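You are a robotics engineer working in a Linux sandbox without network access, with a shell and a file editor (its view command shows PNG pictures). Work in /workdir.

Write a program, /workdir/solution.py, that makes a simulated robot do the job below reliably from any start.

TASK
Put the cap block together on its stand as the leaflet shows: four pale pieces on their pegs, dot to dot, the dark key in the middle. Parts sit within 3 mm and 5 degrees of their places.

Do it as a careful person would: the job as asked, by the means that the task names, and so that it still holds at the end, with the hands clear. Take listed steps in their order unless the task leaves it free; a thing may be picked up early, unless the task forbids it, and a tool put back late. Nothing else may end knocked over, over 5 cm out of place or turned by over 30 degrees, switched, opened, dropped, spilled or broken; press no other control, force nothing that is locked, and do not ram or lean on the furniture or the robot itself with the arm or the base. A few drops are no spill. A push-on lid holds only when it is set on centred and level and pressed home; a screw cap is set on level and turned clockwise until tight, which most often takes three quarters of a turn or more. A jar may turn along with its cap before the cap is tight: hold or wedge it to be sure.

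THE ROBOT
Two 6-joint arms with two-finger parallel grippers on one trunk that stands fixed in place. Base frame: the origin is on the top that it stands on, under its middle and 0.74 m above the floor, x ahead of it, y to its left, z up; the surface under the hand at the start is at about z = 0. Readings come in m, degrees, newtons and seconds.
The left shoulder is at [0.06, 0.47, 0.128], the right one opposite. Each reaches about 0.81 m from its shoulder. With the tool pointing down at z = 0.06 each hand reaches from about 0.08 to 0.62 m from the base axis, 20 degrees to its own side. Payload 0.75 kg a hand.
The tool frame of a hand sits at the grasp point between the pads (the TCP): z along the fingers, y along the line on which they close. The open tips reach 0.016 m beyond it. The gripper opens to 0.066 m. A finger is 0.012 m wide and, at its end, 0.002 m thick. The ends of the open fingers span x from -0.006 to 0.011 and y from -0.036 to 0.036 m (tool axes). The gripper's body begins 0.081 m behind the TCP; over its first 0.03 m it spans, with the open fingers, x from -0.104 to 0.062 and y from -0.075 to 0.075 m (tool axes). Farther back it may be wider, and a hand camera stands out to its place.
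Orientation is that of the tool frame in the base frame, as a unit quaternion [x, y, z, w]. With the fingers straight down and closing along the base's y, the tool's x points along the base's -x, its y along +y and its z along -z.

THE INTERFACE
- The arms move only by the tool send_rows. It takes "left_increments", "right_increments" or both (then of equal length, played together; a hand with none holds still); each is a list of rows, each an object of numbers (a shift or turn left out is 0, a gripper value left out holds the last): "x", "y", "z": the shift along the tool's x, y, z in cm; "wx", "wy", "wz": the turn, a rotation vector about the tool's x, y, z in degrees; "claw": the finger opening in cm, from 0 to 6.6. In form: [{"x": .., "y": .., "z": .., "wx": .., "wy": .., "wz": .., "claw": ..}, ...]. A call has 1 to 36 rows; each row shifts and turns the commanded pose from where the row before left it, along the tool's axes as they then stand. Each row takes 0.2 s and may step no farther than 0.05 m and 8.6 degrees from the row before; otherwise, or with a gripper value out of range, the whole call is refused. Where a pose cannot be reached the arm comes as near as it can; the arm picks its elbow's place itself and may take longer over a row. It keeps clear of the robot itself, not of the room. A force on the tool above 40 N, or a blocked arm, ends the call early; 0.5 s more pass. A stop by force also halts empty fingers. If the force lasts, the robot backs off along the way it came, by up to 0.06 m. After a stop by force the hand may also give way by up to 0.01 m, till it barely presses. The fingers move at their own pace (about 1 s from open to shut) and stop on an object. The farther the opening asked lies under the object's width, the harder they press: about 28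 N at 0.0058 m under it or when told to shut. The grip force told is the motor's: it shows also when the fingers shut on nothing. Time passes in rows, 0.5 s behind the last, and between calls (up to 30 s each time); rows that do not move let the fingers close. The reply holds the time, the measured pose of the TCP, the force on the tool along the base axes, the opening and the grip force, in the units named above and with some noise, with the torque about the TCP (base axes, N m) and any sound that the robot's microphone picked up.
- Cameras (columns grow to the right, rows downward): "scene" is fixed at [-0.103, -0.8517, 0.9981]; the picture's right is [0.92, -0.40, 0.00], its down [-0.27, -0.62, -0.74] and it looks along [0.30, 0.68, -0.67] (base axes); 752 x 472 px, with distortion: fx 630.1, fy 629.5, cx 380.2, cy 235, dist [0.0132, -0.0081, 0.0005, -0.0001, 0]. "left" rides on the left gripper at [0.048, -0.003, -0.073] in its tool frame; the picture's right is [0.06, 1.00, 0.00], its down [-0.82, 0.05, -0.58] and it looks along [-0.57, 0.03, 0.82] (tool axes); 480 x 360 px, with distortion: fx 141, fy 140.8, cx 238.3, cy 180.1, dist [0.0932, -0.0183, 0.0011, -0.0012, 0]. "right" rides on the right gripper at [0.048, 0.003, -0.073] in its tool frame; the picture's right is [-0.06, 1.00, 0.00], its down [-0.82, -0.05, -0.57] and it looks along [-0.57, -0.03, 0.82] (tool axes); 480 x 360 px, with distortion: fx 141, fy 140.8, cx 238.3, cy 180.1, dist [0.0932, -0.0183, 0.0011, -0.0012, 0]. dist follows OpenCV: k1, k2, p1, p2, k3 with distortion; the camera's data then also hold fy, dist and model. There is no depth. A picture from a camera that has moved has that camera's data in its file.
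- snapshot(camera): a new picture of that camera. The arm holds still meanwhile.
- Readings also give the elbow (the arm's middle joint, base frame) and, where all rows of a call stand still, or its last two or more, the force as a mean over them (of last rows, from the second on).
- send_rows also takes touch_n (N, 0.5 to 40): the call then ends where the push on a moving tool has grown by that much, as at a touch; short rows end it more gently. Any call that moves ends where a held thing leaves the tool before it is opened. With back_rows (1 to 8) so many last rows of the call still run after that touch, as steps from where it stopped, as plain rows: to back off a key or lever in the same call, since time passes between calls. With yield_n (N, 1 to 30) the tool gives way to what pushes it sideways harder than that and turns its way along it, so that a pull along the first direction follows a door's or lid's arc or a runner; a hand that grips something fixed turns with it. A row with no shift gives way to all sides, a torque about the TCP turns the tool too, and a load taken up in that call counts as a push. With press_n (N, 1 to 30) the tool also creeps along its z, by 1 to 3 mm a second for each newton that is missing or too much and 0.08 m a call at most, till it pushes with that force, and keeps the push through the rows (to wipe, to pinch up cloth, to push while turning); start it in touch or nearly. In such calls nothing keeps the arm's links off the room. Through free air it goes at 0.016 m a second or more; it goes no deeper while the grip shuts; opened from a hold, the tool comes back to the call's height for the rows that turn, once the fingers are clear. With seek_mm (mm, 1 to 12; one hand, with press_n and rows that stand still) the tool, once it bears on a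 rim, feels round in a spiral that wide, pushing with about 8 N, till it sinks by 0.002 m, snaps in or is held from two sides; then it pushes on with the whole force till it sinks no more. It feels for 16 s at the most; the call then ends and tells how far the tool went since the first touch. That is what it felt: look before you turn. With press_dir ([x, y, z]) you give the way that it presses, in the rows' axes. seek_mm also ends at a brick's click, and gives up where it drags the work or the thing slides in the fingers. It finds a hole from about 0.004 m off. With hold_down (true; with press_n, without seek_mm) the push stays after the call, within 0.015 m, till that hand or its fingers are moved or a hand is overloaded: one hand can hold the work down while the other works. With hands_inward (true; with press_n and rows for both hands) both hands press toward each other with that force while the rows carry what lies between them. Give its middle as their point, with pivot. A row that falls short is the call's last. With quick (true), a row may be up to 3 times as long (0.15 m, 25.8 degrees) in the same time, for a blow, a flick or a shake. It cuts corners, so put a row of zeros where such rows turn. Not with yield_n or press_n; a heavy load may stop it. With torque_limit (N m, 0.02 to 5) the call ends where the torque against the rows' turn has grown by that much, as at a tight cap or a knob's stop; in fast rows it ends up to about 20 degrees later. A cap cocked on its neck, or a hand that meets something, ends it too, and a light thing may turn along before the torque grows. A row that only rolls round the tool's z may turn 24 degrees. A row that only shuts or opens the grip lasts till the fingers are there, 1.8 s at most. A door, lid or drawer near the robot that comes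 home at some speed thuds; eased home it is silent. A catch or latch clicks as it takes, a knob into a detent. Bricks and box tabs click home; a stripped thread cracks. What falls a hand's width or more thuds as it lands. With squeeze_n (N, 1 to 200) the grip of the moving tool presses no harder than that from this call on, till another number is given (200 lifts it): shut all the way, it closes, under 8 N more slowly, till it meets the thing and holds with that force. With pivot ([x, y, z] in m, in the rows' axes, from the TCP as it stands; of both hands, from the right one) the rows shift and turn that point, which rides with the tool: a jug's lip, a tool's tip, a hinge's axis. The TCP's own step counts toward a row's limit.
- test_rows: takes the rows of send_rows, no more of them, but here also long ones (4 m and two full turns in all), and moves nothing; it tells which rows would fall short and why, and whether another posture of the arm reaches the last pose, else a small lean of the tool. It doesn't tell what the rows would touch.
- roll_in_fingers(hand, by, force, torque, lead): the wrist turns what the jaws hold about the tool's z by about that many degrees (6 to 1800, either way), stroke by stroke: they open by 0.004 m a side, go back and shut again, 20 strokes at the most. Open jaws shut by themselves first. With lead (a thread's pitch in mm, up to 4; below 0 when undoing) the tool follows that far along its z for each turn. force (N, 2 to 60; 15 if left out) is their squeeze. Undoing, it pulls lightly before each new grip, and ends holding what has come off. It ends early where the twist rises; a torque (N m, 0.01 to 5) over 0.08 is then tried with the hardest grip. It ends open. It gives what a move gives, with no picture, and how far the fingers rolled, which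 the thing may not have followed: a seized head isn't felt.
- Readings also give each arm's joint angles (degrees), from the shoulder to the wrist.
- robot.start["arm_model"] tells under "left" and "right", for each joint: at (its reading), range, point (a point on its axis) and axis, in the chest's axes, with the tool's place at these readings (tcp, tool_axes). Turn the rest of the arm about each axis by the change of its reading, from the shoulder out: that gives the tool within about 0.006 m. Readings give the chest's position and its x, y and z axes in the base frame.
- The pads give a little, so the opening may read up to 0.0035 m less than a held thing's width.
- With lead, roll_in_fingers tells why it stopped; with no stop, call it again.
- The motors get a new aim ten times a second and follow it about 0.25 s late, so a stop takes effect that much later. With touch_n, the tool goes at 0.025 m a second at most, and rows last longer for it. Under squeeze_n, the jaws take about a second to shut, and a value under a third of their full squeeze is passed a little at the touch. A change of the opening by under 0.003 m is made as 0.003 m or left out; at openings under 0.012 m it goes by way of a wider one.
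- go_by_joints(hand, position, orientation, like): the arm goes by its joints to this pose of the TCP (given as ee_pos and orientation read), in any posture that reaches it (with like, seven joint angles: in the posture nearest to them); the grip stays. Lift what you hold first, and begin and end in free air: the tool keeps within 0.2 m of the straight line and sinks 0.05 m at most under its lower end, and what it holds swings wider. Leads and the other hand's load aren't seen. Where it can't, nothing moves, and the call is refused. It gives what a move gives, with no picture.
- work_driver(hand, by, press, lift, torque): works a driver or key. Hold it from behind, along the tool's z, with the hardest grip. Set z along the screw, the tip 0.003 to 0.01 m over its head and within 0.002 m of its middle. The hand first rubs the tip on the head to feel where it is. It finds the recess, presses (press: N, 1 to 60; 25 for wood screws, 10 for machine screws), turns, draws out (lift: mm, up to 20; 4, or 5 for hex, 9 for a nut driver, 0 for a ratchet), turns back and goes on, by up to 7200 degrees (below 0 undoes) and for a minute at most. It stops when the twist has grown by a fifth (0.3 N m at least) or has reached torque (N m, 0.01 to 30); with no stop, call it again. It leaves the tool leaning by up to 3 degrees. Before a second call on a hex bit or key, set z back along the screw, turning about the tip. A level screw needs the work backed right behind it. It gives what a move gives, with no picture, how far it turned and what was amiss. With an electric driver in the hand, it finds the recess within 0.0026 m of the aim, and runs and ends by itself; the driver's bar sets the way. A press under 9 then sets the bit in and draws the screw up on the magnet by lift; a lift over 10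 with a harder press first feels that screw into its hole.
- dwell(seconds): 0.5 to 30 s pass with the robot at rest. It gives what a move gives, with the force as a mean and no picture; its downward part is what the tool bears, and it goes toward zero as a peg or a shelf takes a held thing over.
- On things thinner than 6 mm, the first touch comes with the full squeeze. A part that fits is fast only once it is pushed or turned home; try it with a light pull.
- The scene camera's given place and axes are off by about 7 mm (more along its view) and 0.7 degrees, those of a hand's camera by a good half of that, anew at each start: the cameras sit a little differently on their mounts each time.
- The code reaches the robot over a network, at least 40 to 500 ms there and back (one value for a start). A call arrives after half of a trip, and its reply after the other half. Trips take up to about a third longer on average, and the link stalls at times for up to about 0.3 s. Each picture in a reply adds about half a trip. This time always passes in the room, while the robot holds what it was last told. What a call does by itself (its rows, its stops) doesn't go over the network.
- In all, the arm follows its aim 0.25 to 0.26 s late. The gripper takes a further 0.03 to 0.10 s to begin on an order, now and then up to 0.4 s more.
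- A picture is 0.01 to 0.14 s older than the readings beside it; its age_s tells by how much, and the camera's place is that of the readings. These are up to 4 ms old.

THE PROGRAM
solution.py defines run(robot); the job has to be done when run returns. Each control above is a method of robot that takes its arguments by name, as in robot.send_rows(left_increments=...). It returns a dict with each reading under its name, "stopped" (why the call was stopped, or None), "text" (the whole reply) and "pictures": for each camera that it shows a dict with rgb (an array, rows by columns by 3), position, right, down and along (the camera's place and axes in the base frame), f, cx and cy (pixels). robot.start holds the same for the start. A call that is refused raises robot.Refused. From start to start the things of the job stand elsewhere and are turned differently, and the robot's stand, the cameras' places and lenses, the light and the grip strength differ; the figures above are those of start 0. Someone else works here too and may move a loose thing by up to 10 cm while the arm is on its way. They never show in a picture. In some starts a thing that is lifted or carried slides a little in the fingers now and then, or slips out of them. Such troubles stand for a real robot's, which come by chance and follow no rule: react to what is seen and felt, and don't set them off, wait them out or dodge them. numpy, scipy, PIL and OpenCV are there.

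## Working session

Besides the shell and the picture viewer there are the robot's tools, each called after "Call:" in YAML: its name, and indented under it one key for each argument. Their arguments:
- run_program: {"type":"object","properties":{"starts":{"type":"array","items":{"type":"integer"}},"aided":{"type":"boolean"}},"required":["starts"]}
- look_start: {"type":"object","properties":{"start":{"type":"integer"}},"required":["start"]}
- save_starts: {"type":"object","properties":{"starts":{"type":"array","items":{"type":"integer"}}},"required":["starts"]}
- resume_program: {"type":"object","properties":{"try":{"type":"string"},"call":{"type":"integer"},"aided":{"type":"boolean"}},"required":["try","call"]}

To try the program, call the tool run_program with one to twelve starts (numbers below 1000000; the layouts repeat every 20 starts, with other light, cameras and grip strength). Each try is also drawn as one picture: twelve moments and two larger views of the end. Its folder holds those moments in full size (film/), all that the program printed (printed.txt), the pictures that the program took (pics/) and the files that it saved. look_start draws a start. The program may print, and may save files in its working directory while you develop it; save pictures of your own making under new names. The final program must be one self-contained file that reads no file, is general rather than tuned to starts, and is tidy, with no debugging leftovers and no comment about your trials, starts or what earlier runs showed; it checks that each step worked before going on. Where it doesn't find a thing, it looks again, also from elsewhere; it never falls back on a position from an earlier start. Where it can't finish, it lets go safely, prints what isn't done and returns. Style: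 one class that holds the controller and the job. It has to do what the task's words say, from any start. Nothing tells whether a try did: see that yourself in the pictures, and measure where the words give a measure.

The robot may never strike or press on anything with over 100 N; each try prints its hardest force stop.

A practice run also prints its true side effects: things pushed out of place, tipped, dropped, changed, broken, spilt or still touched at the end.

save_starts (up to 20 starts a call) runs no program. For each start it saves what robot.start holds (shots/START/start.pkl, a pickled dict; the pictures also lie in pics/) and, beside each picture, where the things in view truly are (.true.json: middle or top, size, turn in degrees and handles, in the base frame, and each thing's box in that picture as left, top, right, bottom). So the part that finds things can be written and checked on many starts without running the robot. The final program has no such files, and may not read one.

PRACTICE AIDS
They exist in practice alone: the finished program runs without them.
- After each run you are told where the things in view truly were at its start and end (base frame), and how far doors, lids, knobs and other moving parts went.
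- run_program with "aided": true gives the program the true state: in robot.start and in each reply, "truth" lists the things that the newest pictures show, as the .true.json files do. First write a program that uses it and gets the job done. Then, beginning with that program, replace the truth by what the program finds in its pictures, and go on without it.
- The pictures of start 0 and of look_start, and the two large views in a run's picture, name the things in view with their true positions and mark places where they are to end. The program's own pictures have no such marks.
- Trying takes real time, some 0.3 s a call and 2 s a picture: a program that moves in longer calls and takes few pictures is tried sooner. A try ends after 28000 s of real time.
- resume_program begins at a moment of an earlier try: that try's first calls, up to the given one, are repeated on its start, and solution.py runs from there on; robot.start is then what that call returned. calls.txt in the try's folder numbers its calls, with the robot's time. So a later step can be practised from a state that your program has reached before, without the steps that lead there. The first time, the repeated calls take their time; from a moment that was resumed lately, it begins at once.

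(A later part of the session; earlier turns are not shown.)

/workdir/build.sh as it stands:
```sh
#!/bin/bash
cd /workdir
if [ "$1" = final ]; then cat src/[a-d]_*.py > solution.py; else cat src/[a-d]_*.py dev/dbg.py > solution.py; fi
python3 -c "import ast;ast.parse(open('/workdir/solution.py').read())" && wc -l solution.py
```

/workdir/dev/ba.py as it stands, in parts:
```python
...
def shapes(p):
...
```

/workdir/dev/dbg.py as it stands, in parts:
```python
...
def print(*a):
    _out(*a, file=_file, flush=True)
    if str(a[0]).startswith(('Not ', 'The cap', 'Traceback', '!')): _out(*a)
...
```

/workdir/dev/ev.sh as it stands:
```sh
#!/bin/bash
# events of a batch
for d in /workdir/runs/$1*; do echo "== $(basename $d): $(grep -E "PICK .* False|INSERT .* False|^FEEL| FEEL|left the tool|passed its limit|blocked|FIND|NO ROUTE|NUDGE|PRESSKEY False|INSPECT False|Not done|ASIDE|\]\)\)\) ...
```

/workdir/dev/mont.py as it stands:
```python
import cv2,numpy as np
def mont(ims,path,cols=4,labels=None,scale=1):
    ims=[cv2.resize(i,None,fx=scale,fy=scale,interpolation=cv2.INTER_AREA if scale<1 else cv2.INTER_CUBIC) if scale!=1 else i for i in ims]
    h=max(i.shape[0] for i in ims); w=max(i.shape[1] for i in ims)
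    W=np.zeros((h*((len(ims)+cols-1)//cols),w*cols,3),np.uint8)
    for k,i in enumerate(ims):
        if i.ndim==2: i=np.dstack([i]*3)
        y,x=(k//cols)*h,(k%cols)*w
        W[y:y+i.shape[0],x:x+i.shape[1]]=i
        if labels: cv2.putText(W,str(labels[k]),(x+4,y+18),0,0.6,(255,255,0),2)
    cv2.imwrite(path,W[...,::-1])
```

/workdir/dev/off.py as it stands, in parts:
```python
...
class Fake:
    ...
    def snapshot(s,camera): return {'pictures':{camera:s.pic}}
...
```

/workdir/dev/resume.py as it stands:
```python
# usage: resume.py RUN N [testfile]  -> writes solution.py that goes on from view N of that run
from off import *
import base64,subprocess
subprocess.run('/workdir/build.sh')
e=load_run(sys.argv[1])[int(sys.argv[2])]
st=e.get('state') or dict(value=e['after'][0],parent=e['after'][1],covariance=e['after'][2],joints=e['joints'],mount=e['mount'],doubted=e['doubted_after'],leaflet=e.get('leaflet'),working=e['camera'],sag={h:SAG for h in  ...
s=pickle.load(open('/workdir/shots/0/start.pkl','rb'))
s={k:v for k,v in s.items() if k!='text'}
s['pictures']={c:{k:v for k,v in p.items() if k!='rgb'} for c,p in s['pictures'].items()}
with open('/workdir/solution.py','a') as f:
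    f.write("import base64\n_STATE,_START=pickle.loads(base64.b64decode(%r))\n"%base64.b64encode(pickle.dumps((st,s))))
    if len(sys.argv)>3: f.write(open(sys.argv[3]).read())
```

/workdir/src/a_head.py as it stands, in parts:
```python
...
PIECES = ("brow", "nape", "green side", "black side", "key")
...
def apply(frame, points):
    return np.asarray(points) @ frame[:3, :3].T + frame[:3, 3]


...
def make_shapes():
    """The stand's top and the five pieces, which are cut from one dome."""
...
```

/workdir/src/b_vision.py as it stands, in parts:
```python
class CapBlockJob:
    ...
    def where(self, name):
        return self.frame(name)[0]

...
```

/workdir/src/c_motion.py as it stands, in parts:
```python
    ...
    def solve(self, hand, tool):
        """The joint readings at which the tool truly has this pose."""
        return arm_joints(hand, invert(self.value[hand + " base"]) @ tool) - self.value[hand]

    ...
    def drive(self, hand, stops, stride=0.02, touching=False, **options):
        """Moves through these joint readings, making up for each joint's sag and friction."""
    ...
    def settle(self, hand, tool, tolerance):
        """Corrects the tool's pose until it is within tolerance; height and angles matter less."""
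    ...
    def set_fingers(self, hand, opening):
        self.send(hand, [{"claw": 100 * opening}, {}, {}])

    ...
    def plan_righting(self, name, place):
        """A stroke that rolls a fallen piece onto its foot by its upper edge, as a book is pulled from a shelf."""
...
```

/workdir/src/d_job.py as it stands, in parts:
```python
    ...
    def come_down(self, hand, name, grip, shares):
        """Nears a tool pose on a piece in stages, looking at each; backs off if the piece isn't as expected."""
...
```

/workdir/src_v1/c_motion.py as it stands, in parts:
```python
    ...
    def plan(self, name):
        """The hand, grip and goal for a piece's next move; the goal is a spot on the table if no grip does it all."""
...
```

Call:
run_program:
  starts: [126,101,102,103,104,105,107,108]
  aided: true

```text
start 126: the program ran to its end; ended at 558 s after 251 calls; force stops 0; side effects: none; picture: runs/016_start126/film.png
truly, at the start (base frame, m): brow piece middle [0.132, 0.116, 0.044], turned -76.0 degrees; nape piece middle [0.14, -0.192, 0.043], turned -40.0 degrees; side piece middle [0.313, -0.252, 0.043], turned 32.0 degrees; side piece middle [0.31, 0.003, 0.043], turned -174.0 degrees; block key middle [0.285, 0.168, 0.044], turned -144.0 degrees; cap block leaflet middle [0.522, 0.058, 0.133], turned -96.0 degrees
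truly, at the end (base frame, m): brow piece middle [0.127, -0.03, 0.094], turned -90.0 degrees; nape piece middle [0.242, -0.03, 0.093], turned -90.0 degrees; side piece middle [0.185, 0.022, 0.093], turned -90.0 degrees; side piece middle [0.184, -0.083, 0.093], turned -90.0 degrees; block key middle [0.185, -0.03, 0.094], turned -90.0 degrees
! DROP brow [124.91  91.39 148.57] [0.53 0.12 0.84]
The cap block is together.
cpu 91

start 101: the program ran to its end; ended at 648 s after 291 calls; force stops 0; side effects: none; picture: runs/016_start101/film.png
truly, at the start (base frame, m): brow piece middle [0.398, 0.182, 0.044], turned -51.0 degrees; nape piece middle [0.293, -0.318, 0.043], turned -18.0 degrees; side piece middle [0.426, -0.201, 0.043], turned 163.0 degrees; side piece middle [0.286, 0.403, 0.043], turned -150.0 degrees; block key middle [0.539, -0.002, 0.044], turned 10.0 degrees; cap block leaflet middle [0.692, 0.081, 0.133], turned -91.0 degrees
truly, at the end (base frame, m): brow piece middle [0.277, 0.02, 0.094], turned -90.0 degrees; nape piece middle [0.392, 0.02, 0.093], turned -91.0 degrees; side piece middle [0.334, 0.073, 0.093], turned -90.0 degrees; side piece middle [0.334, -0.033, 0.093], turned -90.0 degrees; block key middle [0.334, 0.021, 0.094], turned -90.0 degrees
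! DROP nape [ 316.88 -299.67   83.99] [-0.04 -0.13  0.99]
! DROP black side [162.06  94.32  88.13] [0.32 0.43 0.85]
The cap block is together.
cpu 86

start 102: the program ran to its end; ended at 3207 s after 850 calls; force stops 0; side effects: none; picture: runs/016_start102/film.png
truly, at the start (base frame, m): brow piece middle [0.065, 0.263, 0.044], turned -44.0 degrees; nape piece middle [0.032, -0.245, 0.043], turned -40.0 degrees; side piece middle [0.337, -0.229, 0.043], turned -129.0 degrees; side piece middle [0.249, 0.357, 0.043], turned 84.0 degrees; block key middle [0.253, 0.256, 0.044], turned 32.0 degrees; cap block leaflet middle [0.524, 0.09, 0.133], turned -94.0 degrees
truly, at the end (base frame, m): brow piece middle [-0.037, 0.306, 0.025], turned 147.0 degrees; nape piece middle [0.032, -0.245, 0.043], turned -40.0 degrees; side piece middle [0.337, -0.229, 0.043], turned -129.0 degrees; side piece middle [0.249, 0.357, 0.043], turned 84.0 degrees; block key middle [0.253, 0.256, 0.044], turned 32.0 degrees
Not done: the block doesn't come together.
Not in the block: brow, nape, green side, black side, key.
cpu 932

start 103: the program ran to its end; ended at 740 s after 352 calls; force stops 0; side effects: none; picture: runs/016_start103/film.png
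truly, at the start (base frame, m): brow piece middle [0.275, 0.205, 0.044], turned -105.0 degrees; nape piece middle [0.319, -0.18, 0.043], turned -20.0 degrees; side piece middle [0.458, -0.086, 0.043], turned -7.0 degrees; side piece middle [0.413, 0.277, 0.043], turned 176.0 degrees; block key middle [0.426, 0.114, 0.044], turned -99.0 degrees; cap block leaflet middle [0.672, 0.122, 0.133], turned -93.0 degrees
truly, at the end (base frame, m): brow piece middle [0.278, 0.02, 0.094], turned -90.0 degrees; nape piece middle [0.393, 0.02, 0.093], turned -90.0 degrees; side piece middle [0.335, 0.073, 0.093], turned -90.0 degrees; side piece middle [0.335, -0.032, 0.093], turned -90.0 degrees; block key middle [0.335, 0.021, 0.094], turned -90.0 degrees
! DROP black side [304.48 -94.15 134.62] [0.   0.01 1.  ]
The cap block is together.
cpu 116

start 104: the program ran to its end; ended at 805 s after 326 calls; force stops 0; side effects: none; picture: runs/016_start104/film.png
truly, at the start (base frame, m): brow piece middle [0.297, 0.176, 0.044], turned -94.0 degrees; nape piece middle [0.314, -0.259, 0.043], turned -25.0 degrees; side piece middle [0.202, -0.12, 0.043], turned 69.0 degrees; side piece middle [0.393, 0.345, 0.043], turned 56.0 degrees; block key middle [0.453, 0.228, 0.044], turned -88.0 degrees; cap block leaflet middle [0.515, -0.077, 0.133], turned -94.0 degrees
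truly, at the end (base frame, m): brow piece middle [0.227, 0.02, 0.094], turned -90.0 degrees; nape piece middle [0.343, 0.02, 0.093], turned -90.0 degrees; side piece middle [0.285, 0.072, 0.093], turned -90.0 degrees; side piece middle [0.285, -0.033, 0.093], turned -90.0 degrees; block key middle [0.412, 0.066, 0.038], turned -41.0 degrees
! DROP green side [261.19 119.14 149.46] [ 0.01 -0.01  1.  ]
! DROP key [399.68 161.11 139.12] [ 0.36 -0.41  0.84]
Not done: there is no way to take hold of the key.
Not in the block: key.
cpu 140

start 105: the program ran to its end; ended at 1354 s after 561 calls; force stops 0; side effects: none; picture: runs/016_start105/film.png
truly, at the start (base frame, m): brow piece middle [0.228, 0.098, 0.044], turned -102.0 degrees; nape piece middle [0.29, -0.284, 0.043], turned -14.0 degrees; side piece middle [0.128, -0.163, 0.043], turned -130.0 degrees; side piece middle [0.431, -0.013, 0.043], turned -154.0 degrees; block key middle [0.367, 0.176, 0.044], turned 16.0 degrees; cap block leaflet middle [0.626, -0.204, 0.133], turned -90.0 degrees
truly, at the end (base frame, m): brow piece middle [0.227, -0.08, 0.094], turned -90.0 degrees; nape piece middle [0.342, -0.08, 0.093], turned -90.0 degrees; side piece middle [0.285, -0.027, 0.093], turned -90.0 degrees; side piece middle [0.236, -0.307, 0.02], turned 60.0 degrees; block key middle [0.367, 0.176, 0.044], turned 16.0 degrees
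! DROP brow [218.4   88.91  87.  ] [ 0.02 -0.    1.  ]
! DROP nape [ 285.22 -281.85   93.47] [-0.48  0.27  0.83]
! DROP black side [ 279.84 -156.1   133.98] [-0. -0.  1.]
Not done: the block doesn't come together.
Not in the block: black side, key.
cpu 210

start 107: the program ran to its end; ended at 616 s after 310 calls; force stops 0; side effects: none; picture: runs/016_start107/film.png
truly, at the start (base frame, m): brow piece middle [0.207, 0.168, 0.044], turned -51.0 degrees; nape piece middle [0.264, -0.293, 0.043], turned -21.0 degrees; side piece middle [0.298, -0.095, 0.043], turned -59.0 degrees; side piece middle [0.313, 0.333, 0.043], turned -7.0 degrees; block key middle [0.421, 0.175, 0.044], turned 129.0 degrees; cap block leaflet middle [0.579, -0.008, 0.133], turned -88.0 degrees
truly, at the end (base frame, m): brow piece middle [0.177, 0.02, 0.094], turned -90.0 degrees; nape piece middle [0.293, 0.02, 0.093], turned -90.0 degrees; side piece middle [0.234, 0.073, 0.093], turned -90.0 degrees; side piece middle [0.234, -0.032, 0.093], turned -90.0 degrees; block key middle [0.236, 0.021, 0.094], turned -90.0 degrees
! DROP brow [197.61 167.15  83.28] [-0.   -0.01  1.  ]
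! DROP green side [306.55 -98.9   64.52] [-0.   -0.22  0.98]
! DROP key [260.94  28.37 216.19] [ 0.03 -0.03  1.  ]
The cap block is together.
cpu 124

start 108: the program ran to its end; ended at 733 s after 265 calls; force stops 0; side effects: none; picture: runs/016_start108/film.png
truly, at the start (base frame, m): brow piece middle [0.319, 0.146, 0.044], turned -34.0 degrees; nape piece middle [0.376, -0.356, 0.043], turned -49.0 degrees; side piece middle [0.272, -0.235, 0.043], turned 99.0 degrees; side piece middle [0.271, 0.282, 0.043], turned 120.0 degrees; block key middle [0.4, 0.038, 0.044], turned 164.0 degrees; cap block leaflet middle [0.633, -0.068, 0.133], turned -94.0 degrees
truly, at the end (base frame, m): brow piece middle [0.227, -0.08, 0.094], turned -90.0 degrees; nape piece middle [0.343, -0.08, 0.093], turned -90.0 degrees; side piece middle [0.284, -0.027, 0.093], turned -90.0 degrees; side piece middle [0.285, -0.133, 0.093], turned -90.0 degrees; block key middle [0.286, -0.081, 0.094], turned -90.0 degrees
The cap block is together.
cpu 123
```

```bash
cd /workdir; sed -i 's/|FIND|NO ROUTE/|FIND|DROP|NO ROUTE/; s/s\/^NUDGE (\[a-z \]\*).\*\/NUDGE \\1\/;/s\/^NUDGE ([a-z ]*).*\/NUDGE \\1\/; s\/^! DROP ([a-z ]*).*\/DROP \\1\/;/' dev/ev.sh; dev/ev.sh 016 | cut -c1-600; cat > dev/k.sh <<'E'
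#!/bin/bash
grep -E "^PLAN|NUDGE|FOUND|PICK|INSERT|LETGO|STOP |DROP|NO ROUTE|Not " /workdir/runs/$1/dbg.txt | sed -E "s/array//g; s/'tool[xz]', //g; s/  +/ /g" | cut -c1-190
E
chmod +x dev/k.sh; dev/k.sh 016_start102 | head -30; echo; dev/k.sh 016_start104 | tail -22; echo; dev/k.sh 016_start105 | awk '/DROP black/{p=1} p' | head -30
```

```text
== 016_start101:  FIND stand; FIND green; DROP nape; FIND nape; feel-nape; via-green; via-black; DROP black; FIND black; via-key;
== 016_start102:  FIND nape; FIND black; LEFT THE TOOL; FIND brow; FIND nape; FIND brow; FIND nape; FIND brow; FIND nape; FIND brow; FIND nape; FIND brow; FIND nape; FIND brow; FIND nape; FIND brow; FIND nape; FIND brow; FIND nape; FIND brow; FIND nape; FIND brow; FIND nape; FIND brow; FIND nape; FIND brow; FIND nape; FIND brow; FIND nape; FIND brow; FIND nape; FIND brow; FIND nape; FIND brow; FIND nape; FIND brow; FIND nape; FIND brow; FIND nape; FIND brow; FIND nape; FIND brow; FIND nape; FIND brow; FIND nape; FIND brow; FIND nape; FIND brow; FIND nape; FIND brow; Not done: the block doesn't
== 016_start103:  aside-key; LEFT THE TOOL; FIND brow; feel-brow; PICK nape False; LEFT THE TOOL; FIND nape; via-green; via-black; DROP black; FIND black; NUDGE black; FIND black;
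== 016_start104:  FIND stand; FIND black; feel-nape; via-green; DROP green; FIND green; NUDGE green; FIND green; NUDGE green; FIND green; NUDGE green; FIND green; NUDGE green; FIND green; feel-black; DROP key; FIND key; NUDGE key; Not done: there is no way to take hold of the key.;
== 016_start105:  FIND stand; DROP brow; FIND brow; DROP nape; FIND nape; feel-nape; via-black; DROP black; FIND black; NUDGE black; FIND black; NUDGE black; FIND black; NUDGE black; FIND black; NUDGE black; FIND black; NUDGE black; FIND black; NUDGE black; FIND black; NUDGE black; FIND black; NUDGE black; FIND black; NUDGE black; FIND black; NUDGE black; FIND black; NUDGE black; FIND black; NUDGE black; FIND black; NUDGE black; FIND black; NUDGE black; FIND black; NUDGE black; FIND black; NUDGE black; FIND black; NUDGE black; FIND black; NUDGE black; FIND black; NUDGE black; FIND black; NUDGE
== 016_start107:  DROP brow; FIND brow; feel-nape; via-green; DROP green; FIND green; via-green; DROP key; FIND key; via-key; PICK key False;
== 016_start108:  FIND stand; FIND black; feel-nape; feel-green; via-black; LEFT THE TOOL; PICK black False; FIND black; via-black;
== 016_start126:  FIND brow; aside-black; NUDGE black; FIND black; DROP brow; FIND brow; via-brow; feel-green;
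 FOUND nape [ 26.73 -251.36 42.82] [-0. -0. 1.] TRUTH [('nape ', ([ 32., -245., 43.]))]
 FOUND black side [237.36 352.33 42.99] [0. 0. 1.] TRUTH [('side ', ([ 337., -229., 43.])), ('side ', ([249., 357., 43.]))]
PLAN brow [ 54.84 257.26 43.51] ('left', ([ 0., 0., -1.]), ([-1., 0., 0.]), 'at', ([-55., 0., 47.]), False)
PICK brow True
 STOP stopped in row 18 (left hand): the held thing left the tool; the commanded pose is now the measured one
 FOUND brow [-46.92 301.56 25.84] [-0.02 1. 0.01] TRUTH [('brow ', ([-37., 306., 25.]))]
 FOUND nape [ 25.62 -248.92 42.82] [-0. -0. 1.] TRUTH [('nape ', ([ 32., -245., 43.]))]
 FOUND brow [-47.59 301.45 24.94] [ 0.02 1. -0. ] TRUTH [('brow ', ([-37., 306., 25.]))]
 FOUND nape [ 25.53 -249.45 42.81] [-0. -0. 1.] TRUTH [('nape ', ([ 32., -245., 43.]))]
 FOUND brow [-48.09 301.65 25.13] [ 0.02 1. -0. ] TRUTH [('brow ', ([-37., 306., 25.]))]
 FOUND nape [ 25.38 -249.84 42.83] [-0. -0. 1.] TRUTH [('nape ', ([ 32., -245., 43.]))]
 FOUND brow [-48.59 301.01 24.95] [0.02 1. 0. ] TRUTH [('brow ', ([-37., 306., 25.]))]
 FOUND nape [ 25.08 -250.1 42.8 ] [-0. -0. 1.] TRUTH [('nape ', ([ 32., -245., 43.]))]
 FOUND brow [-48.92 301.18 24.86] [0.02 1. 0.01] TRUTH [('brow ', ([-37., 306., 25.]))]
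 FOUND nape [ 25.15 -250.14 42.83] [-0. -0. 1.] TRUTH [('nape ', ([ 32., -245., 43.]))]
 FOUND brow [-48.61 298.89 24.96] [-0.04 1. 0.02] TRUTH [('brow ', ([-37., 306., 25.]))]
 FOUND nape [ 24.87 -250.34 42.81] [-0. -0. 1.] TRUTH [('nape ', ([ 32., -245., 43.]))]
 FOUND brow [-49.33 298.96 24.65] [-0.02 1. 0.01] TRUTH [('brow ', ([-37., 306., 25.]))]
 FOUND nape [ 24.74 -250.51 42.83] [-0. -0. 1.] TRUTH [('nape ', ([ 32., -245., 43.]))]
 FOUND brow [-50.46 300.29 24.96] [ 0.02 1. -0. ] TRUTH [('brow ', ([-37., 306., 25.]))]
 FOUND nape [ 24.22 -250.49 42.81] [-0. -0. 1.] TRUTH [('nape ', ([ 32., -245., 43.]))]
 FOUND brow [-50.34 300.36 25.09] [ 0.02 1. -0. ] TRUTH [('brow ', ([-37., 306., 25.]))]
 FOUND nape [ 24.16 -250.76 42.81] [-0. -0. 1.] TRUTH [('nape ', ([ 32., -245., 43.]))]
 FOUND brow [-49.05 298.79 24.85] [-0. 1. 0.01] TRUTH [('brow ', ([-37., 306., 25.]))]
 FOUND nape [ 24.08 -251.08 42.82] [-0. -0. 1.] TRUTH [('nape ', ([ 32., -245., 43.]))]
 FOUND brow [-50.03 299.07 24.62] [ 0.02 1. -0. ] TRUTH [('brow ', ([-37., 306., 25.]))]
 FOUND nape [ 23.96 -251.19 42.82] [-0. -0. 1.] TRUTH [('nape ', ([ 32., -245., 43.]))]
 FOUND brow [-50.03 297.91 24.58] [-0.03 1. 0.02] TRUTH [('brow ', ([-37., 306., 25.]))]
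 FOUND nape [ 23.89 -251.14 42.82] [-0. -0. 1.] TRUTH [('nape ', ([ 32., -245., 43.]))]
 FOUND brow [-49.83 297.92 24.36] [-0.04 1. 0.02] TRUTH [('brow ', ([-37., 306., 25.]))]

 FOUND green side [319.54 251.45 19.54] [-0.05 -0.9 -0.43] TRUTH [('side ', ([325., 247., 20.])), ('side ', ([393., 345., 43.]))]
PLAN green side [319.54 251.45 19.54] None
NUDGE green side [319.54 251.45 19.54] [-0.05 -0.9 -0.43]
 FOUND green side [291. 198.23 42.96] [-0. -0. 1.] TRUTH [('side ', ([296., 194., 43.])), ('side ', ([393., 345., 43.]))]
PLAN green side [291. 198.23 42.96] ('left', ([ 0., 0., -1.]), ([-1., 0., 0.]), 'at', ([ 0. , 51.32, 50. ]), False)
PICK green side True
INSERT green side True
LETGO green side blk [-0.2 -0.23 0.27] [-0.23 0.04 -0.11] misfit 0.57
PLAN black side [387.07 350.33 42.9 ] ('left', ([ 0.12, 0. , -0.99]), ([ 0.99, -0. , 0.12]), 'at', ([ 0. , -51.32, 50. ]), False)
PICK black side True
 STOP stopped in row 3 (left hand): it sank and bears again, or is held from two sides; the commanded pose is now th
INSERT black side True
LETGO black side blk [ 0.45 -0.74 0.13] [-0.07 -0.01 -0.09] misfit 1.03
PLAN key [447.91 233.91 43.91] ('left', ([ 0., 0., -1.]), ([-1., 0., 0.]), 'at', ([ 0., 0., 80.]), False)
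PICK key True
! DROP key [399.68 161.11 139.12] [ 0.36 -0.41 0.84]
 FOUND key [407.99 70.87 37.53] [-0.22 -0.94 0.27] TRUTH [('block', ([412., 66., 38.]))]
PLAN key [407.99 70.87 37.53] None
NUDGE key [407.99 70.87 37.53] [-0.22 -0.94 0.27]
PLANPUSH key None
Not done: there is no way to take hold of the key.
Not in the block: key.

! DROP black side [ 279.84 -156.1 133.98] [-0. -0. 1.]
 FOUND black side [ 288.22 -258.2 19.84] [-0.16 0.95 -0.28] TRUTH [('side ', ([285., -27., 93.])), ('side ', ([ 294., -259., 20.]))]
PLAN black side [ 288.22 -258.2 19.84] None
NUDGE black side [ 288.22 -258.2 19.84] [-0.16 0.95 -0.28]
PLANPUSH black side ('right', 0, ([-0.34, 0.1 , -0.94]), ([ 335.63, -187.01, 24.98]), ([ 285.63, -273.61, 24.98]))
 FOUND black side [ 250.81 -309.69 20.01] [-0.16 0.94 -0.29] TRUTH [('side ', ([285., -27., 93.])), ('side ', ([ 256., -311., 20.]))]
PLAN black side [ 250.81 -309.69 20.01] None
NUDGE black side [ 250.81 -309.69 20.01] [-0.16 0.94 -0.29]
PLANPUSH black side ('right', 0.024, ([-0.09, 0. , -1. ]), ([ 372.2 , -309.69, 25.94]), ([ 332.2 , -309.69, 25.94]))
 FOUND black side [ 235.01 -305.07 19.86] [-0.16 0.95 -0.28] TRUTH [('side ', ([285., -27., 93.])), ('side ', ([ 241., -307., 20.]))]
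PLAN black side [ 235.01 -305.07 19.86] None
NUDGE black side [ 235.01 -305.07 19.86] [-0.16 0.95 -0.28]
PLANPUSH black side ('right', 0.024, ([-0.09, 0. , -1. ]), ([ 340.41, -305.07, 25.94]), ([ 300.41, -305.07, 25.94]))
 FOUND black side [ 229.21 -305.84 19.44] [-0.15 0.95 -0.27] TRUTH [('side ', ([285., -27., 93.])), ('side ', ([ 236., -307., 20.]))]
PLAN black side [ 229.21 -305.84 19.44] None
NUDGE black side [ 229.21 -305.84 19.44] [-0.15 0.95 -0.27]
 FOUND black side [ 229.07 -306.36 19.92] [-0.15 0.95 -0.26] TRUTH [('side ', ([285., -27., 93.])), ('side ', ([ 236., -307., 20.]))]
PLAN black side [ 229.07 -306.36 19.92] None
NUDGE black side [ 229.07 -306.36 19.92] [-0.15 0.95 -0.26]
 FOUND black side [ 228.67 -306.25 20.01] [-0.15 0.95 -0.26] TRUTH [('side ', ([285., -27., 93.])), ('side ', ([ 236., -307., 20.]))]
PLAN black side [ 228.67 -306.25 20.01] None
NUDGE black side [ 228.67 -306.25 20.01] [-0.15 0.95 -0.26]
 FOUND black side [ 228.77 -306.05 19.88] [-0.15 0.95 -0.26] TRUTH [('side ', ([285., -27., 93.])), ('side ', ([ 236., -307., 20.]))]
PLAN black side [ 228.77 -306.05 19.88] None
NUDGE black side [ 228.77 -306.05 19.88] [-0.15 0.95 -0.26]
 FOUND black side [ 228.28 -306.7 20.47] [-0.16 0.96 -0.23] TRUTH [('side ', ([285., -27., 93.])), ('side ', ([ 236., -307., 20.]))]
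PLAN black side [ 228.28 -306.7 20.47] None
NUDGE black side [ 228.28 -306.7 20.47] [-0.16 0.96 -0.23]
 FOUND black side [ 228.5 -306.53 20.04] [-0.15 0.96 -0.26] TRUTH [('side ', ([285., -27., 93.])), ('side ', ([ 236., -307., 20.]))]
PLAN black side [ 228.5 -306.53 20.04] None
```

```bash
cd /workdir; awk '/left the tool/{p=1} p' runs/016_start102/dbg.txt | cut -c1-200 | head -42; grep -B8 -m1 "left the tool" runs/016_start102/dbg.txt | cut -c1-200; echo; dev/k.sh 016_start104 | awk '/DROP green/{p=1} p' | head -16;  echo; awk '/NUDGE black/{c++} c==4||c==5' runs/016_start105/dbg.txt | cut -c1-200 | head -48
```

```text
  STOP stopped in row 18 (left hand): the held thing left the tool; the commanded pose is now the measured one
  #95 t251 drive l   at [102.89 102.97 169.31] miss [-19.15  38.5    5.4 ] [ 0.63 -0.21  9.25] F[ 0. -1.  1.] STOPPED brow blk [-18.42  39.04  45.4 ] [ 0.63 -0.22  9.25]
  #96 fingers left 0.066 0.066 0.1
  #97 t256 drive l   at [102.42 102.66 225.88] miss [-0.1   0.04 -2.73] [0.23 0.02 0.06] F[ 0. -2. -2.]  
FIND brow
  route 10 top 0.247 cpu 0.1
  #98 t261 drive l   at [101.29  72.52 244.75] miss [-1.71 -0.44 -2.25] [ 0.32  0.02 -0.5 ] F[-0.  3. -3.]  
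 #99 see left {'st': '72/74', 'na': '37/37', 'gr': '29/30'} ['gr', 'na', 'st'] ('DOUBT', {'brow'}) 
  route 1 top 0.247 cpu 0.0
  #100 t266 drive l   at [103.04  69.87 247.37] miss [-0.18 -0.3   0.37] [ 0.06 -0.07  0.36] F[-1.  2. -0.]  
 #101 see left {'st': '73/75', 'na': '36/36', 'gr': '31/31'} ['gr', 'na', 'st'] ('DOUBT', {'brow'}) 
  route 8 top 0.248 cpu 0.1
  #102 t272 drive l   at [254.58  72.88 245.85] miss [ 1.46 -0.15 -1.15] [ 0.4  -0.07 -0.35] F[-2.  4. -3.]  
 #103 see left {'st': '94/98', 'gr': '45/45'} ['gr', 'st'] ('DOUBT', {'brow'}) 
  route 13 top 0.272 cpu 0.1
  #104 t281 drive l   at [107.08 272.69 248.6 ] miss [0.21 1.89 1.6 ] [-0.83 -0.2   0.22] F[ 1. -2.  2.]  
  found brow [-46.76 298.82  25.01] [66.93 70.27 71.97] up [-0.    1.    0.02] None free
  keyev 16.4 123
 #105 see left {'st': '54/55', 'na': '25/27', 'gr': '32/33', 'bl': '95/95', 'ke': '20/21'} ['bl', 'br', 'gr', 'ke', 'na', 'st']  
  route 9 top 0.244 cpu 0.1
  #106 t289 drive l   at [-45.74 300.32 204.74] miss [0.39 0.49 0.21] [-0.29  0.59  0.22] F[-1. -2.  3.]  
 #107 see left {'st': '32/32', 'br': '76/76', 'ke': '0/1'} ['br', 'st']  
  route 50 top 0.202 cpu 0.5
  #109 t305 drive l   at [-93.94 391.61 132.11] miss [ 0.29  0.94 -0.31] [-0.44 -0.19 -0.09] F[0. 0. 1.]  
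  refit brow False 53 89
  refit nape False 12 49
 #110 see left {'br': '72/90', 'na': '15/49'} [] ('DOUBT', {'brow', 'nape'}) 
  route 48 top 0.262 cpu 0.5
  #112 t325 drive l   at [263.56 277.69 246.51] miss [ 1.75 -1.72 -0.49] [ 0.16  0.1  -0.18] F[-1.  2. -2.]  
  keyev 18.9 123
 #113 see left {'st': '51/52', 'bl': '90/91', 'ke': '46/46'} ['bl', 'ke', 'st'] ('DOUBT', {'brow', 'nape'}) 
  route 12 top 0.268 cpu 0.1
  #114 t338 drive l   at [387.62  89.44 247.83] miss [-0.7  -0.94 -1.04] [-0.01  0.34  0.14] F[-1. -0.  0.]  
 #115 see left {'st': '61/65'} ['st'] ('DOUBT', {'brow', 'nape'}) 
  route 11 top 0.253 cpu 0.1
  #116 t355 drive l   at [407.26 287.14 245.4 ] miss [ 0.76  1.21 -1.6 ] [ 0.41 -0.23 -0.34] F[ 5. -3.  2.]  
 #117 see left {'st': '43/45', 'bl': '21/21', 'ke': '5/7'} ['bl', 'st'] ('DOUBT', {'brow', 'nape'}) 
  route 10 top 0.252 cpu 0.1
  #118 t366 drive l   at [483.67 114.19 248.29] miss [0.52 0.02 0.24] [-0.16  0.02  0.17] F[-7.  6. -3.]  
 #119 see left {'gr': '32/32'} ['gr'] ('DOUBT', {'brow', 'nape'}) 
  route 10 top 0.266 cpu 0.1
  #120 t381 drive l   at [528.   289.93 246.71] miss [ 0.02  0.74 -0.29] [ 0.06  0.09 -0.13] F[-7.  3. -3.]  
 #89 see left {'br': '198/198', 'bl': '31/37'} ['bl', 'br']  
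  #90 fingers left 0 0.0484 25.6
 #91 see left {'br': '197/199', 'bl': '27/30'} ['bl', 'br']  grip [-54.71  -0.09  47.26] [-0.03 -0.17  0.38] w0.0484 
  #92 t245 drive l   at [ 57.64 257.16  78.55] miss [ 0.26 -0.69  0.94] [-0.41  0.22  0.39] F[ 1. -0. -4.]  
  refit brow left 153 155
 #93 see left {'br': '23/198', 'bl': '18/18'} ['bl', 'br']  grip [-54.15  -0.02  74.18] [-0.26  0.37 -0.1 ] w0.0484 
PICK brow True
  route 12 top 0.180 cpu 0.3
  STOP stopped in row 18 (left hand): the held thing left the tool; the commanded pose is now the measured one

! DROP green side [261.19 119.14 149.46] [ 0.01 -0.01 1. ]
 FOUND green side [244.98 208.6 23.33] [ 0.25 -0.95 -0.2 ] TRUTH [('side ', ([250., 204., 23.])), ('side ', ([393., 345., 43.]))]
PLAN green side [244.98 208.6 23.33] None
NUDGE green side [244.98 208.6 23.33] [ 0.25 -0.95 -0.2 ]
PLANPUSH green side ('left', 0.024, ([ 0.34, -0.1 , -0.94]), ([179.57, 106.23, 24.98]), ([214.57, 166.85, 24.98]))
 FOUND green side [288.38 236.37 19.35] [-0.05 -0.9 -0.43] TRUTH [('side ', ([294., 232., 20.])), ('side ', ([393., 345., 43.]))]
PLAN green side [288.38 236.37 19.35] None
NUDGE green side [288.38 236.37 19.35] [-0.05 -0.9 -0.43]
PLANPUSH green side ('left', 0.024, ([ 0.04, 0.08, -1. ]), ([245.68, 162.42, 25.94]), ([265.68, 197.06, 25.94]))
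 FOUND green side [301.53 245.3 19.47] [-0.05 -0.9 -0.43] TRUTH [('side ', ([307., 240., 20.])), ('side ', ([393., 345., 43.]))]
PLAN green side [301.53 245.3 19.47] None
NUDGE green side [301.53 245.3 19.47] [-0.05 -0.9 -0.43]
PLANPUSH green side ('left', 0.024, ([ 0.06, 0.06, -1. ]), ([238.32, 182.08, 25.94]), ([266.6 , 210.37, 25.94]))
 FOUND green side [319.54 251.45 19.54] [-0.05 -0.9 -0.43] TRUTH [('side ', ([325., 247., 20.])), ('side ', ([393., 345., 43.]))]
PLAN green side [319.54 251.45 19.54] None
NUDGE green side [319.54 251.45 19.54] [-0.05 -0.9 -0.43]

NUDGE black side [ 229.21 -305.84   19.44] [-0.15  0.95 -0.27]
  route 17 top 0.153 cpu 0.2
  #273 t619 drive r   at [ 260.13 -289.3   112.21] miss [ 2.79  0.07 -1.23] [ 0.02  0.11 -0.12] F[1. 0. 1.]  
 #274 see right {'st': '17/24', 'br': '46/52', 'bl': '134/136'} ['bl', 'br', 'st']  
  #275 t620 drive r   at [ 258.03 -289.79  114.48] miss [1.18 0.24 0.56] [-0.13  0.07 -0.  ] F[4. 2. 0.]  
  refit brow stand 38 51
 #276 see right {'st': '17/23', 'br': '38/51', 'bl': '134/136'} ['bl', 'br', 'st']  
  #277 fingers right 0.0 0.0 25.5
  #278 t625 drive r   at [ 250.49 -293.36   91.4 ] miss [-1.28 -0.25 -0.44] [-0.1   0.17 -0.1 ] F[1. 1. 3.]  
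  #280 t635 drive r T at [ 329.44 -247.54   31.12] miss [ 0.33  0.01 -0.41] [ 0.01 -0.19  0.01] F[-1. -2.  2.]  
  #281 t638 drive r   at [ 342.41 -240.45   96.41] miss [-2.08 -1.63 -2.51] [-0.11 -0.07 -0.01] F[ 0.  0. -3.]  
  #282 fingers right 0.066 0.066 0.1
FIND black side
  route 10 top 0.247 cpu 0.1
  #283 t644 drive r   at [ 249.61 -286.28  250.42] miss [-1.03 -0.97  3.42] [ 0.07 -0.19  0.39] F[3. 3. 2.]  
  refit nape stand 15 21
  found black side [ 229.52 -305.9    20.67] [ 98.09 -46.67 -46.89] up [-0.14  0.96 -0.24] None free
 #284 see right {'st': '18/21', 'na': '15/21', 'gr': '2/2'} ['bl', 'na', 'st']  
  route 3 top 0.235 cpu 0.1
  #285 t650 drive r   at [ 227.46 -306.62  202.28] miss [-1.21  0.11  2.09] [ 0.44 -0.13 -0.48] F[2. 2. 2.]  
  refit nape stand 19 23
 #286 see right {'st': '16/19', 'na': '19/23', 'bl': '122/122'} ['bl', 'na', 'st']  
  route 9 top 0.191 cpu 0.1
  #287 t655 drive r   at [ 265.95 -393.39  135.89] miss [-0.26 -0.03 -0.79] [0.02 0.17 0.08] F[0. 0. 2.]  
 #288 see right {'st': '38/43', 'br': '8/14', 'na': '45/51', 'gr': '0/7', 'bl': '121/121'} ['bl', 'na', 'st']  
  FOUND black side [ 229.07 -306.36   19.92] [-0.15  0.95 -0.26] TRUTH [('side ', array([285., -27.,  93.])), ('side ', array([ 236., -307.,   20.]))]
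PLAN black side  [ 229.07 -306.36   19.92] None
NUDGE black side [ 229.07 -306.36   19.92] [-0.15  0.95 -0.26]
  route 17 top 0.153 cpu 0.3
  #290 t663 drive r   at [ 257.77 -288.88  111.77] miss [ 0.14  0.61 -1.76] [-0.13  0.15  0.28] F[1. 0. 2.]  
 #291 see right {'st': '19/24', 'br': '43/48', 'bl': '133/135'} ['bl', 'br', 'st']  
  #292 t665 drive r   at [ 258.35 -291.02  115.11] miss [ 1.81 -0.78  1.22] [-0.02 -0.04 -0.02] F[4. 3. 0.]  
  #293 t666 drive r   at [ 256.26 -289.44  114.21] miss [-0.28  0.79  0.32] [ 0.08 -0.1   0.13] F[3. 3. 0.]  
 #294 see right {'st': '17/23', 'br': '45/48', 'bl': '134/136'} ['bl', 'br', 'st']  
  #295 fingers right 0.0 0.0 25.8
  #296 t670 drive r   at [ 251.23 -292.02   90.95] miss [-0.36  1.26 -1.13] [ 0.09  0.36 -0.  ] F[0. 1. 3.]  
  #298 t680 drive r T at [ 329.99 -250.04   31.95] miss [ 1.13 -2.13 -0.28] [-0.02  0.09 -0.28] F[-3. -3. -0.]  
  #299 t683 drive r   at [ 344.39 -244.17   97.96] miss [-0.38 -2.67 -1.88] [-0.38 -0.04 -0.04] F[ 0.  1. -3.]  
  #300 fingers right 0.066 0.066 0.1
FIND black side
  route 10 top 0.247 cpu 0.1
  #301 t690 drive r   at [ 249.96 -285.39  248.86] miss [-0.69  0.24  1.86] [ 0.08 -0.31  0.14] F[3. 2. 1.]  
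  refit nape stand 16 22
  found black side [ 229.38 -305.88   20.96] [ 97.95 -46.37 -47.12] up [-0.14  0.96 -0.24] None free
 #302 see right {'st': '22/25', 'na': '17/22', 'gr': '2/2'} ['bl', 'na', 'st']  
  route 3 top 0.234 cpu 0.0
  #303 t696 drive r   at [ 227.8  -307.55  203.15] miss [-0.72 -0.85  2.67] [ 0.53 -0.01 -0.31] F[2. 2. 1.]  
 #304 see right {'st': '16/19', 'na': '21/22', 'bl': '121/121'} ['bl', 'na', 'st']  
```

View /workdir/runs/016_start104/film.png

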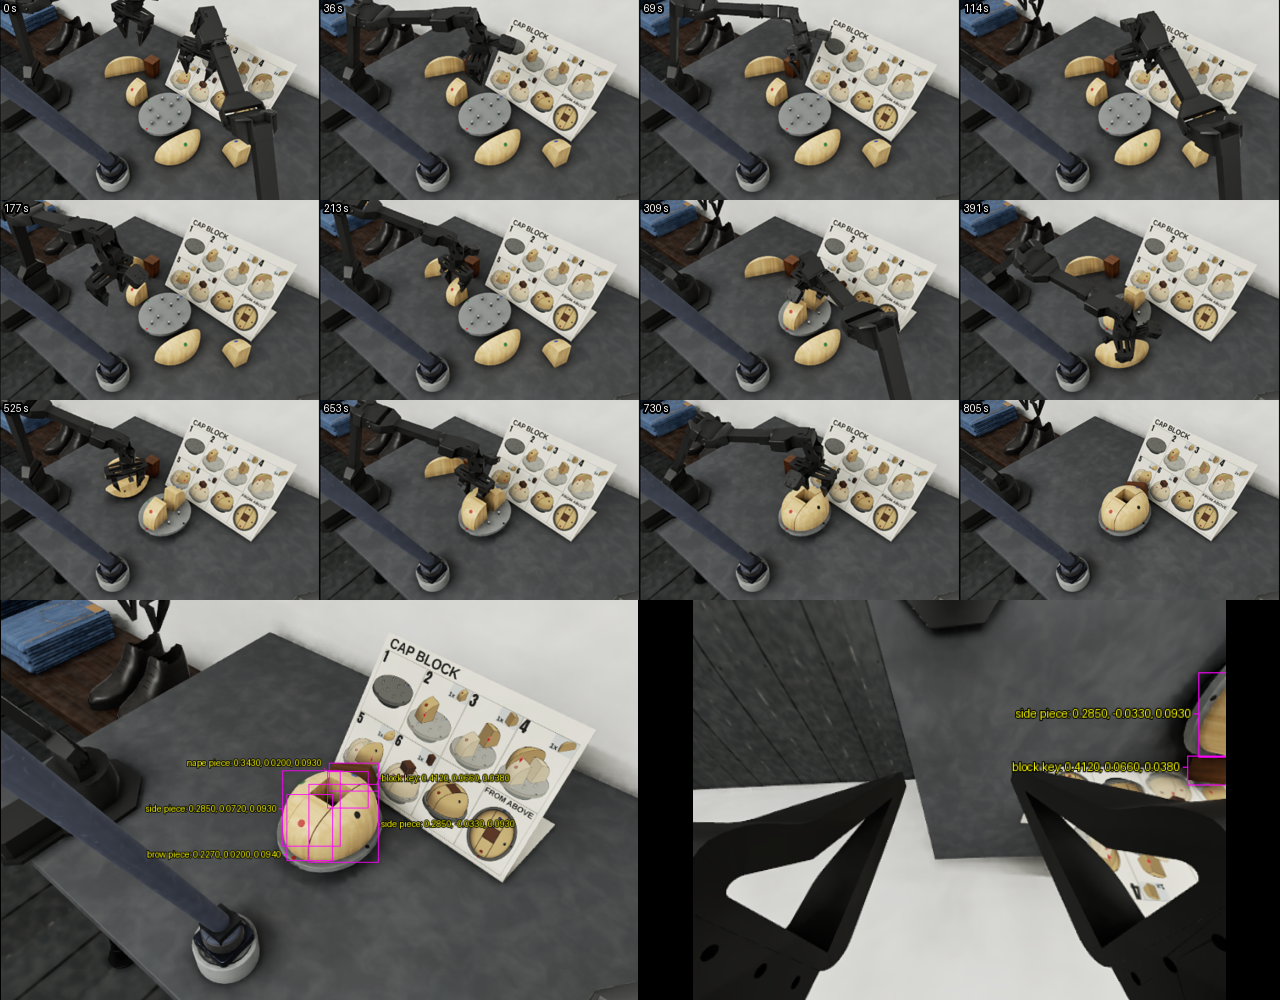

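```bash
cd /workdir/dev; export OMP_NUM_THREADS=1; cat > x1.py <<'E'
def _snap(job, hand, ims):
    ims.append(cv2.resize(job.robot.snapshot(camera=hand)['pictures'][hand]['rgb'][40:300,80:400],None,fx=1.2,fy=1.2))
def _test(job):
    name = 'black side'; plan = job.plan_righting(name, job.where(name)); hand = plan.hand
    job.come_down(hand, name, plan.tools[0], (1.0,))
    tools = [job.where(name) @ tool for tool in plan.tools]; job.set_fingers(hand, 0); job.settle(hand, tools[0], 0.002); ims = []
    print('! toolz', tools[0][:3,2], job.where(name)[2,:3], apply(job.where(name), job.shapes[name].corners)[:,2].max())
    for k in range(0, len(tools), 2):
        if k: job.drive(hand, [job.solve(hand, t) for t in tools[k-1:k+1]], 0.003, touching=True)
        print('!', k, apply(job.where(hand), (0,0,.016))*1000, (job.where(hand)-tools[k])[:3,3]*1000, job.reply[hand+'_wrist_force']); _snap(job, hand, ims)
    while len(ims) % 4: ims.append(ims[0]*0)
    cv2.imwrite('m.png', np.vstack([np.hstack(ims[i:i+4]) for i in range(0, len(ims), 4)])[..., ::-1])
E
grep -n "^27[0-9]\|^ *27[0-9]" ../runs/016_start105/calls.txt | cut -c1-100 | head -5; python3 resume.py 016_start105 276 x1.py
```

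```text
270:270 610.3 s send_rows
271:271 610.4 s snapshot
272:272 611.0 s snapshot
273:273 618.6 s send_rows
274:274 618.8 s snapshot
1560 solution.py
```

Call:
resume_program:
  try: "016_start105"
  call: 276
  aided: true

```text
start 105: the program ran to its end; ended at 648 s after 24 calls; force stops 0; side effects: none; picture: runs/017_start105/film.png
truly, at the start (base frame, m): brow piece middle [0.228, 0.098, 0.044], turned -102.0 degrees; nape piece middle [0.29, -0.284, 0.043], turned -14.0 degrees; side piece middle [0.128, -0.163, 0.043], turned -130.0 degrees; side piece middle [0.431, -0.013, 0.043], turned -154.0 degrees; block key middle [0.367, 0.176, 0.044], turned 16.0 degrees; cap block leaflet middle [0.626, -0.204, 0.133], turned -90.0 degrees
truly, at the end (base frame, m): brow piece middle [0.227, -0.08, 0.094], turned -90.0 degrees; nape piece middle [0.342, -0.08, 0.093], turned -90.0 degrees; side piece middle [0.285, -0.027, 0.093], turned -90.0 degrees; side piece middle [0.236, -0.307, 0.02], turned 60.0 degrees; block key middle [0.367, 0.176, 0.044], turned 16.0 degrees; cap block leaflet middle [0.626, -0.204, 0.133], turned -90.0 degrees
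! toolz [-0.22 -0.13 -0.97] [-0.15  0.95 -0.28] 0.0706526188179848
! 0 [ 247.45 -296.17   75.63] [-0.45 -0.88 -1.05] [0.9, 0.7, 2.3]
! 2 [ 254.54 -290.72   59.56] [-1.43 -0.12 -1.46] [-2.9, -2.3, 0.0]
! 4 [ 264.83 -285.47   57.5 ] [-1.3  -0.86 -0.71] [-3.3, -2.3, 0.1]
! 6 [ 274.85 -279.34   58.63] [-1.34 -0.63  0.17] [-3.5, -1.5, -0.9]
! 8 [ 285.41 -273.97   55.4 ] [-0.65 -1.04 -1.33] [-3.2, -1.6, -0.3]
! 10 [ 294.37 -266.96   52.07] [-1.14  0.4  -0.94] [-2.4, -2.1, -0.7]
! 12 [ 304.03 -261.31   47.14] [-0.24  0.93 -0.32] [-2.6, -2.6, -0.1]
! 14 [ 312.39 -257.24   39.01] [ 0.33  0.44 -1.21] [-2.7, -2.4, -0.1]
! 16 [ 317.72 -253.34   30.49] [-0.9   0.47 -1.03] [-3.4, -2.5, 0.1]
! 18 [ 322.54 -250.44   20.43] [-1.33  0.31 -1.18] [-3.2, -2.3, 0.4]
cpu 1
```

```bash
cd /workdir; cp runs/017_start105/m.png v/a.png; cat > dev/t24.py <<'E'
from off import *
S=make_shapes()
for nm in PIECES:
    sh=S[nm]; h=ConvexHull(sh.corners); c=sh.corners.mean(0); v=0; m=0
    for s in h.simplices:
        t=sh.corners[s]-c; w=abs(np.linalg.det(t))/6; v+=w; m=m+w*(t.sum(0)/4+c)
    print(nm,v*1e6,m/v,sh.centre,sh.corners.min(0),sh.corners.max(0))
E
cd dev; python3 t24.py; dev/k.sh 016_start103 2>/dev/null; cd ..; grep -A12 "NUDGE black" runs/016_start103/dbg.txt | cut -c1-180
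```

```text
brow 270.1092431357251 [-0.0557  0.      0.038 ] [-0.0574  0.      0.0434] [-0.0966 -0.0246  0.    ] [-0.0182  0.0246  0.0868]
nape 245.10321664648248 [0.0546 0.     0.036 ] [0.0578 0.     0.0428] [ 0.0192 -0.0246  0.    ] [0.0963 0.0246 0.0856]
green side 472.28601993508147 [-0.0005  0.0456  0.0351] [0.0003 0.0519 0.043 ] [-0.0908  0.0252  0.    ] [0.0913 0.0786 0.086 ]
black side 472.2860199350812 [-0.0005 -0.0456  0.0351] [ 0.0003 -0.0519  0.043 ] [-0.0908 -0.0786  0.    ] [ 0.0913 -0.0252  0.086 ]
key 188.60793284794303 [0.0004 0.     0.046 ] [0.0004 0.     0.0437] [-0.026  -0.0246  0.    ] [0.0268 0.0246 0.0873]
NUDGE black side [285.73 -99.46  42.99] [-0.  0.  1.]
PLANPUSH black side ('right', 0.066, array([ 0.12, -0.01, -0.99]), array([246.04, -91.59,  57.01]), array([206.04, -91.59,  57.01]))
  route 8 top 0.152 cpu 0.1
  #267 t590 drive r   at [236.28 -91.07 129.17] miss [-0.86 -0.33 -0.68] [ 0.04  0.08 -0.2 ] F[-1. -4. -0.]  
  refit brow stand 23 28
 #268 see right {'st': '51/101', 'br': '21/28', 'gr': '1/1', 'bl': '106/118', 'ke': '0/10'} ['bl', 'br', 'st']  
  #269 t592 drive r   at [240.13 -91.41 112.47] miss [ 0.97 -0.52  0.82] [0.12 0.03 0.31] F[-1.  0.  2.]  
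  refit brow stand 23 30
 #270 see right {'st': '49/100', 'br': '22/30', 'bl': '119/128', 'ke': '0/5'} ['bl', 'br']  
  #271 t595 drive r   at [241.69 -91.13  85.18] miss [-0.5   0.02 -0.97] [-0.34  0.04 -0.31] F[-0. -1.  1.]  
  refit brow stand 28 32
 #272 see right {'st': '34/95', 'br': '27/32', 'bl': '137/145'} ['bl', 'br']  
  #273 t597 drive r   at [245.76 -91.94  57.3 ] miss [-0.   -0.42  0.3 ] [0.41 0.04 0.32] F[ 0. -0.  2.]  
```

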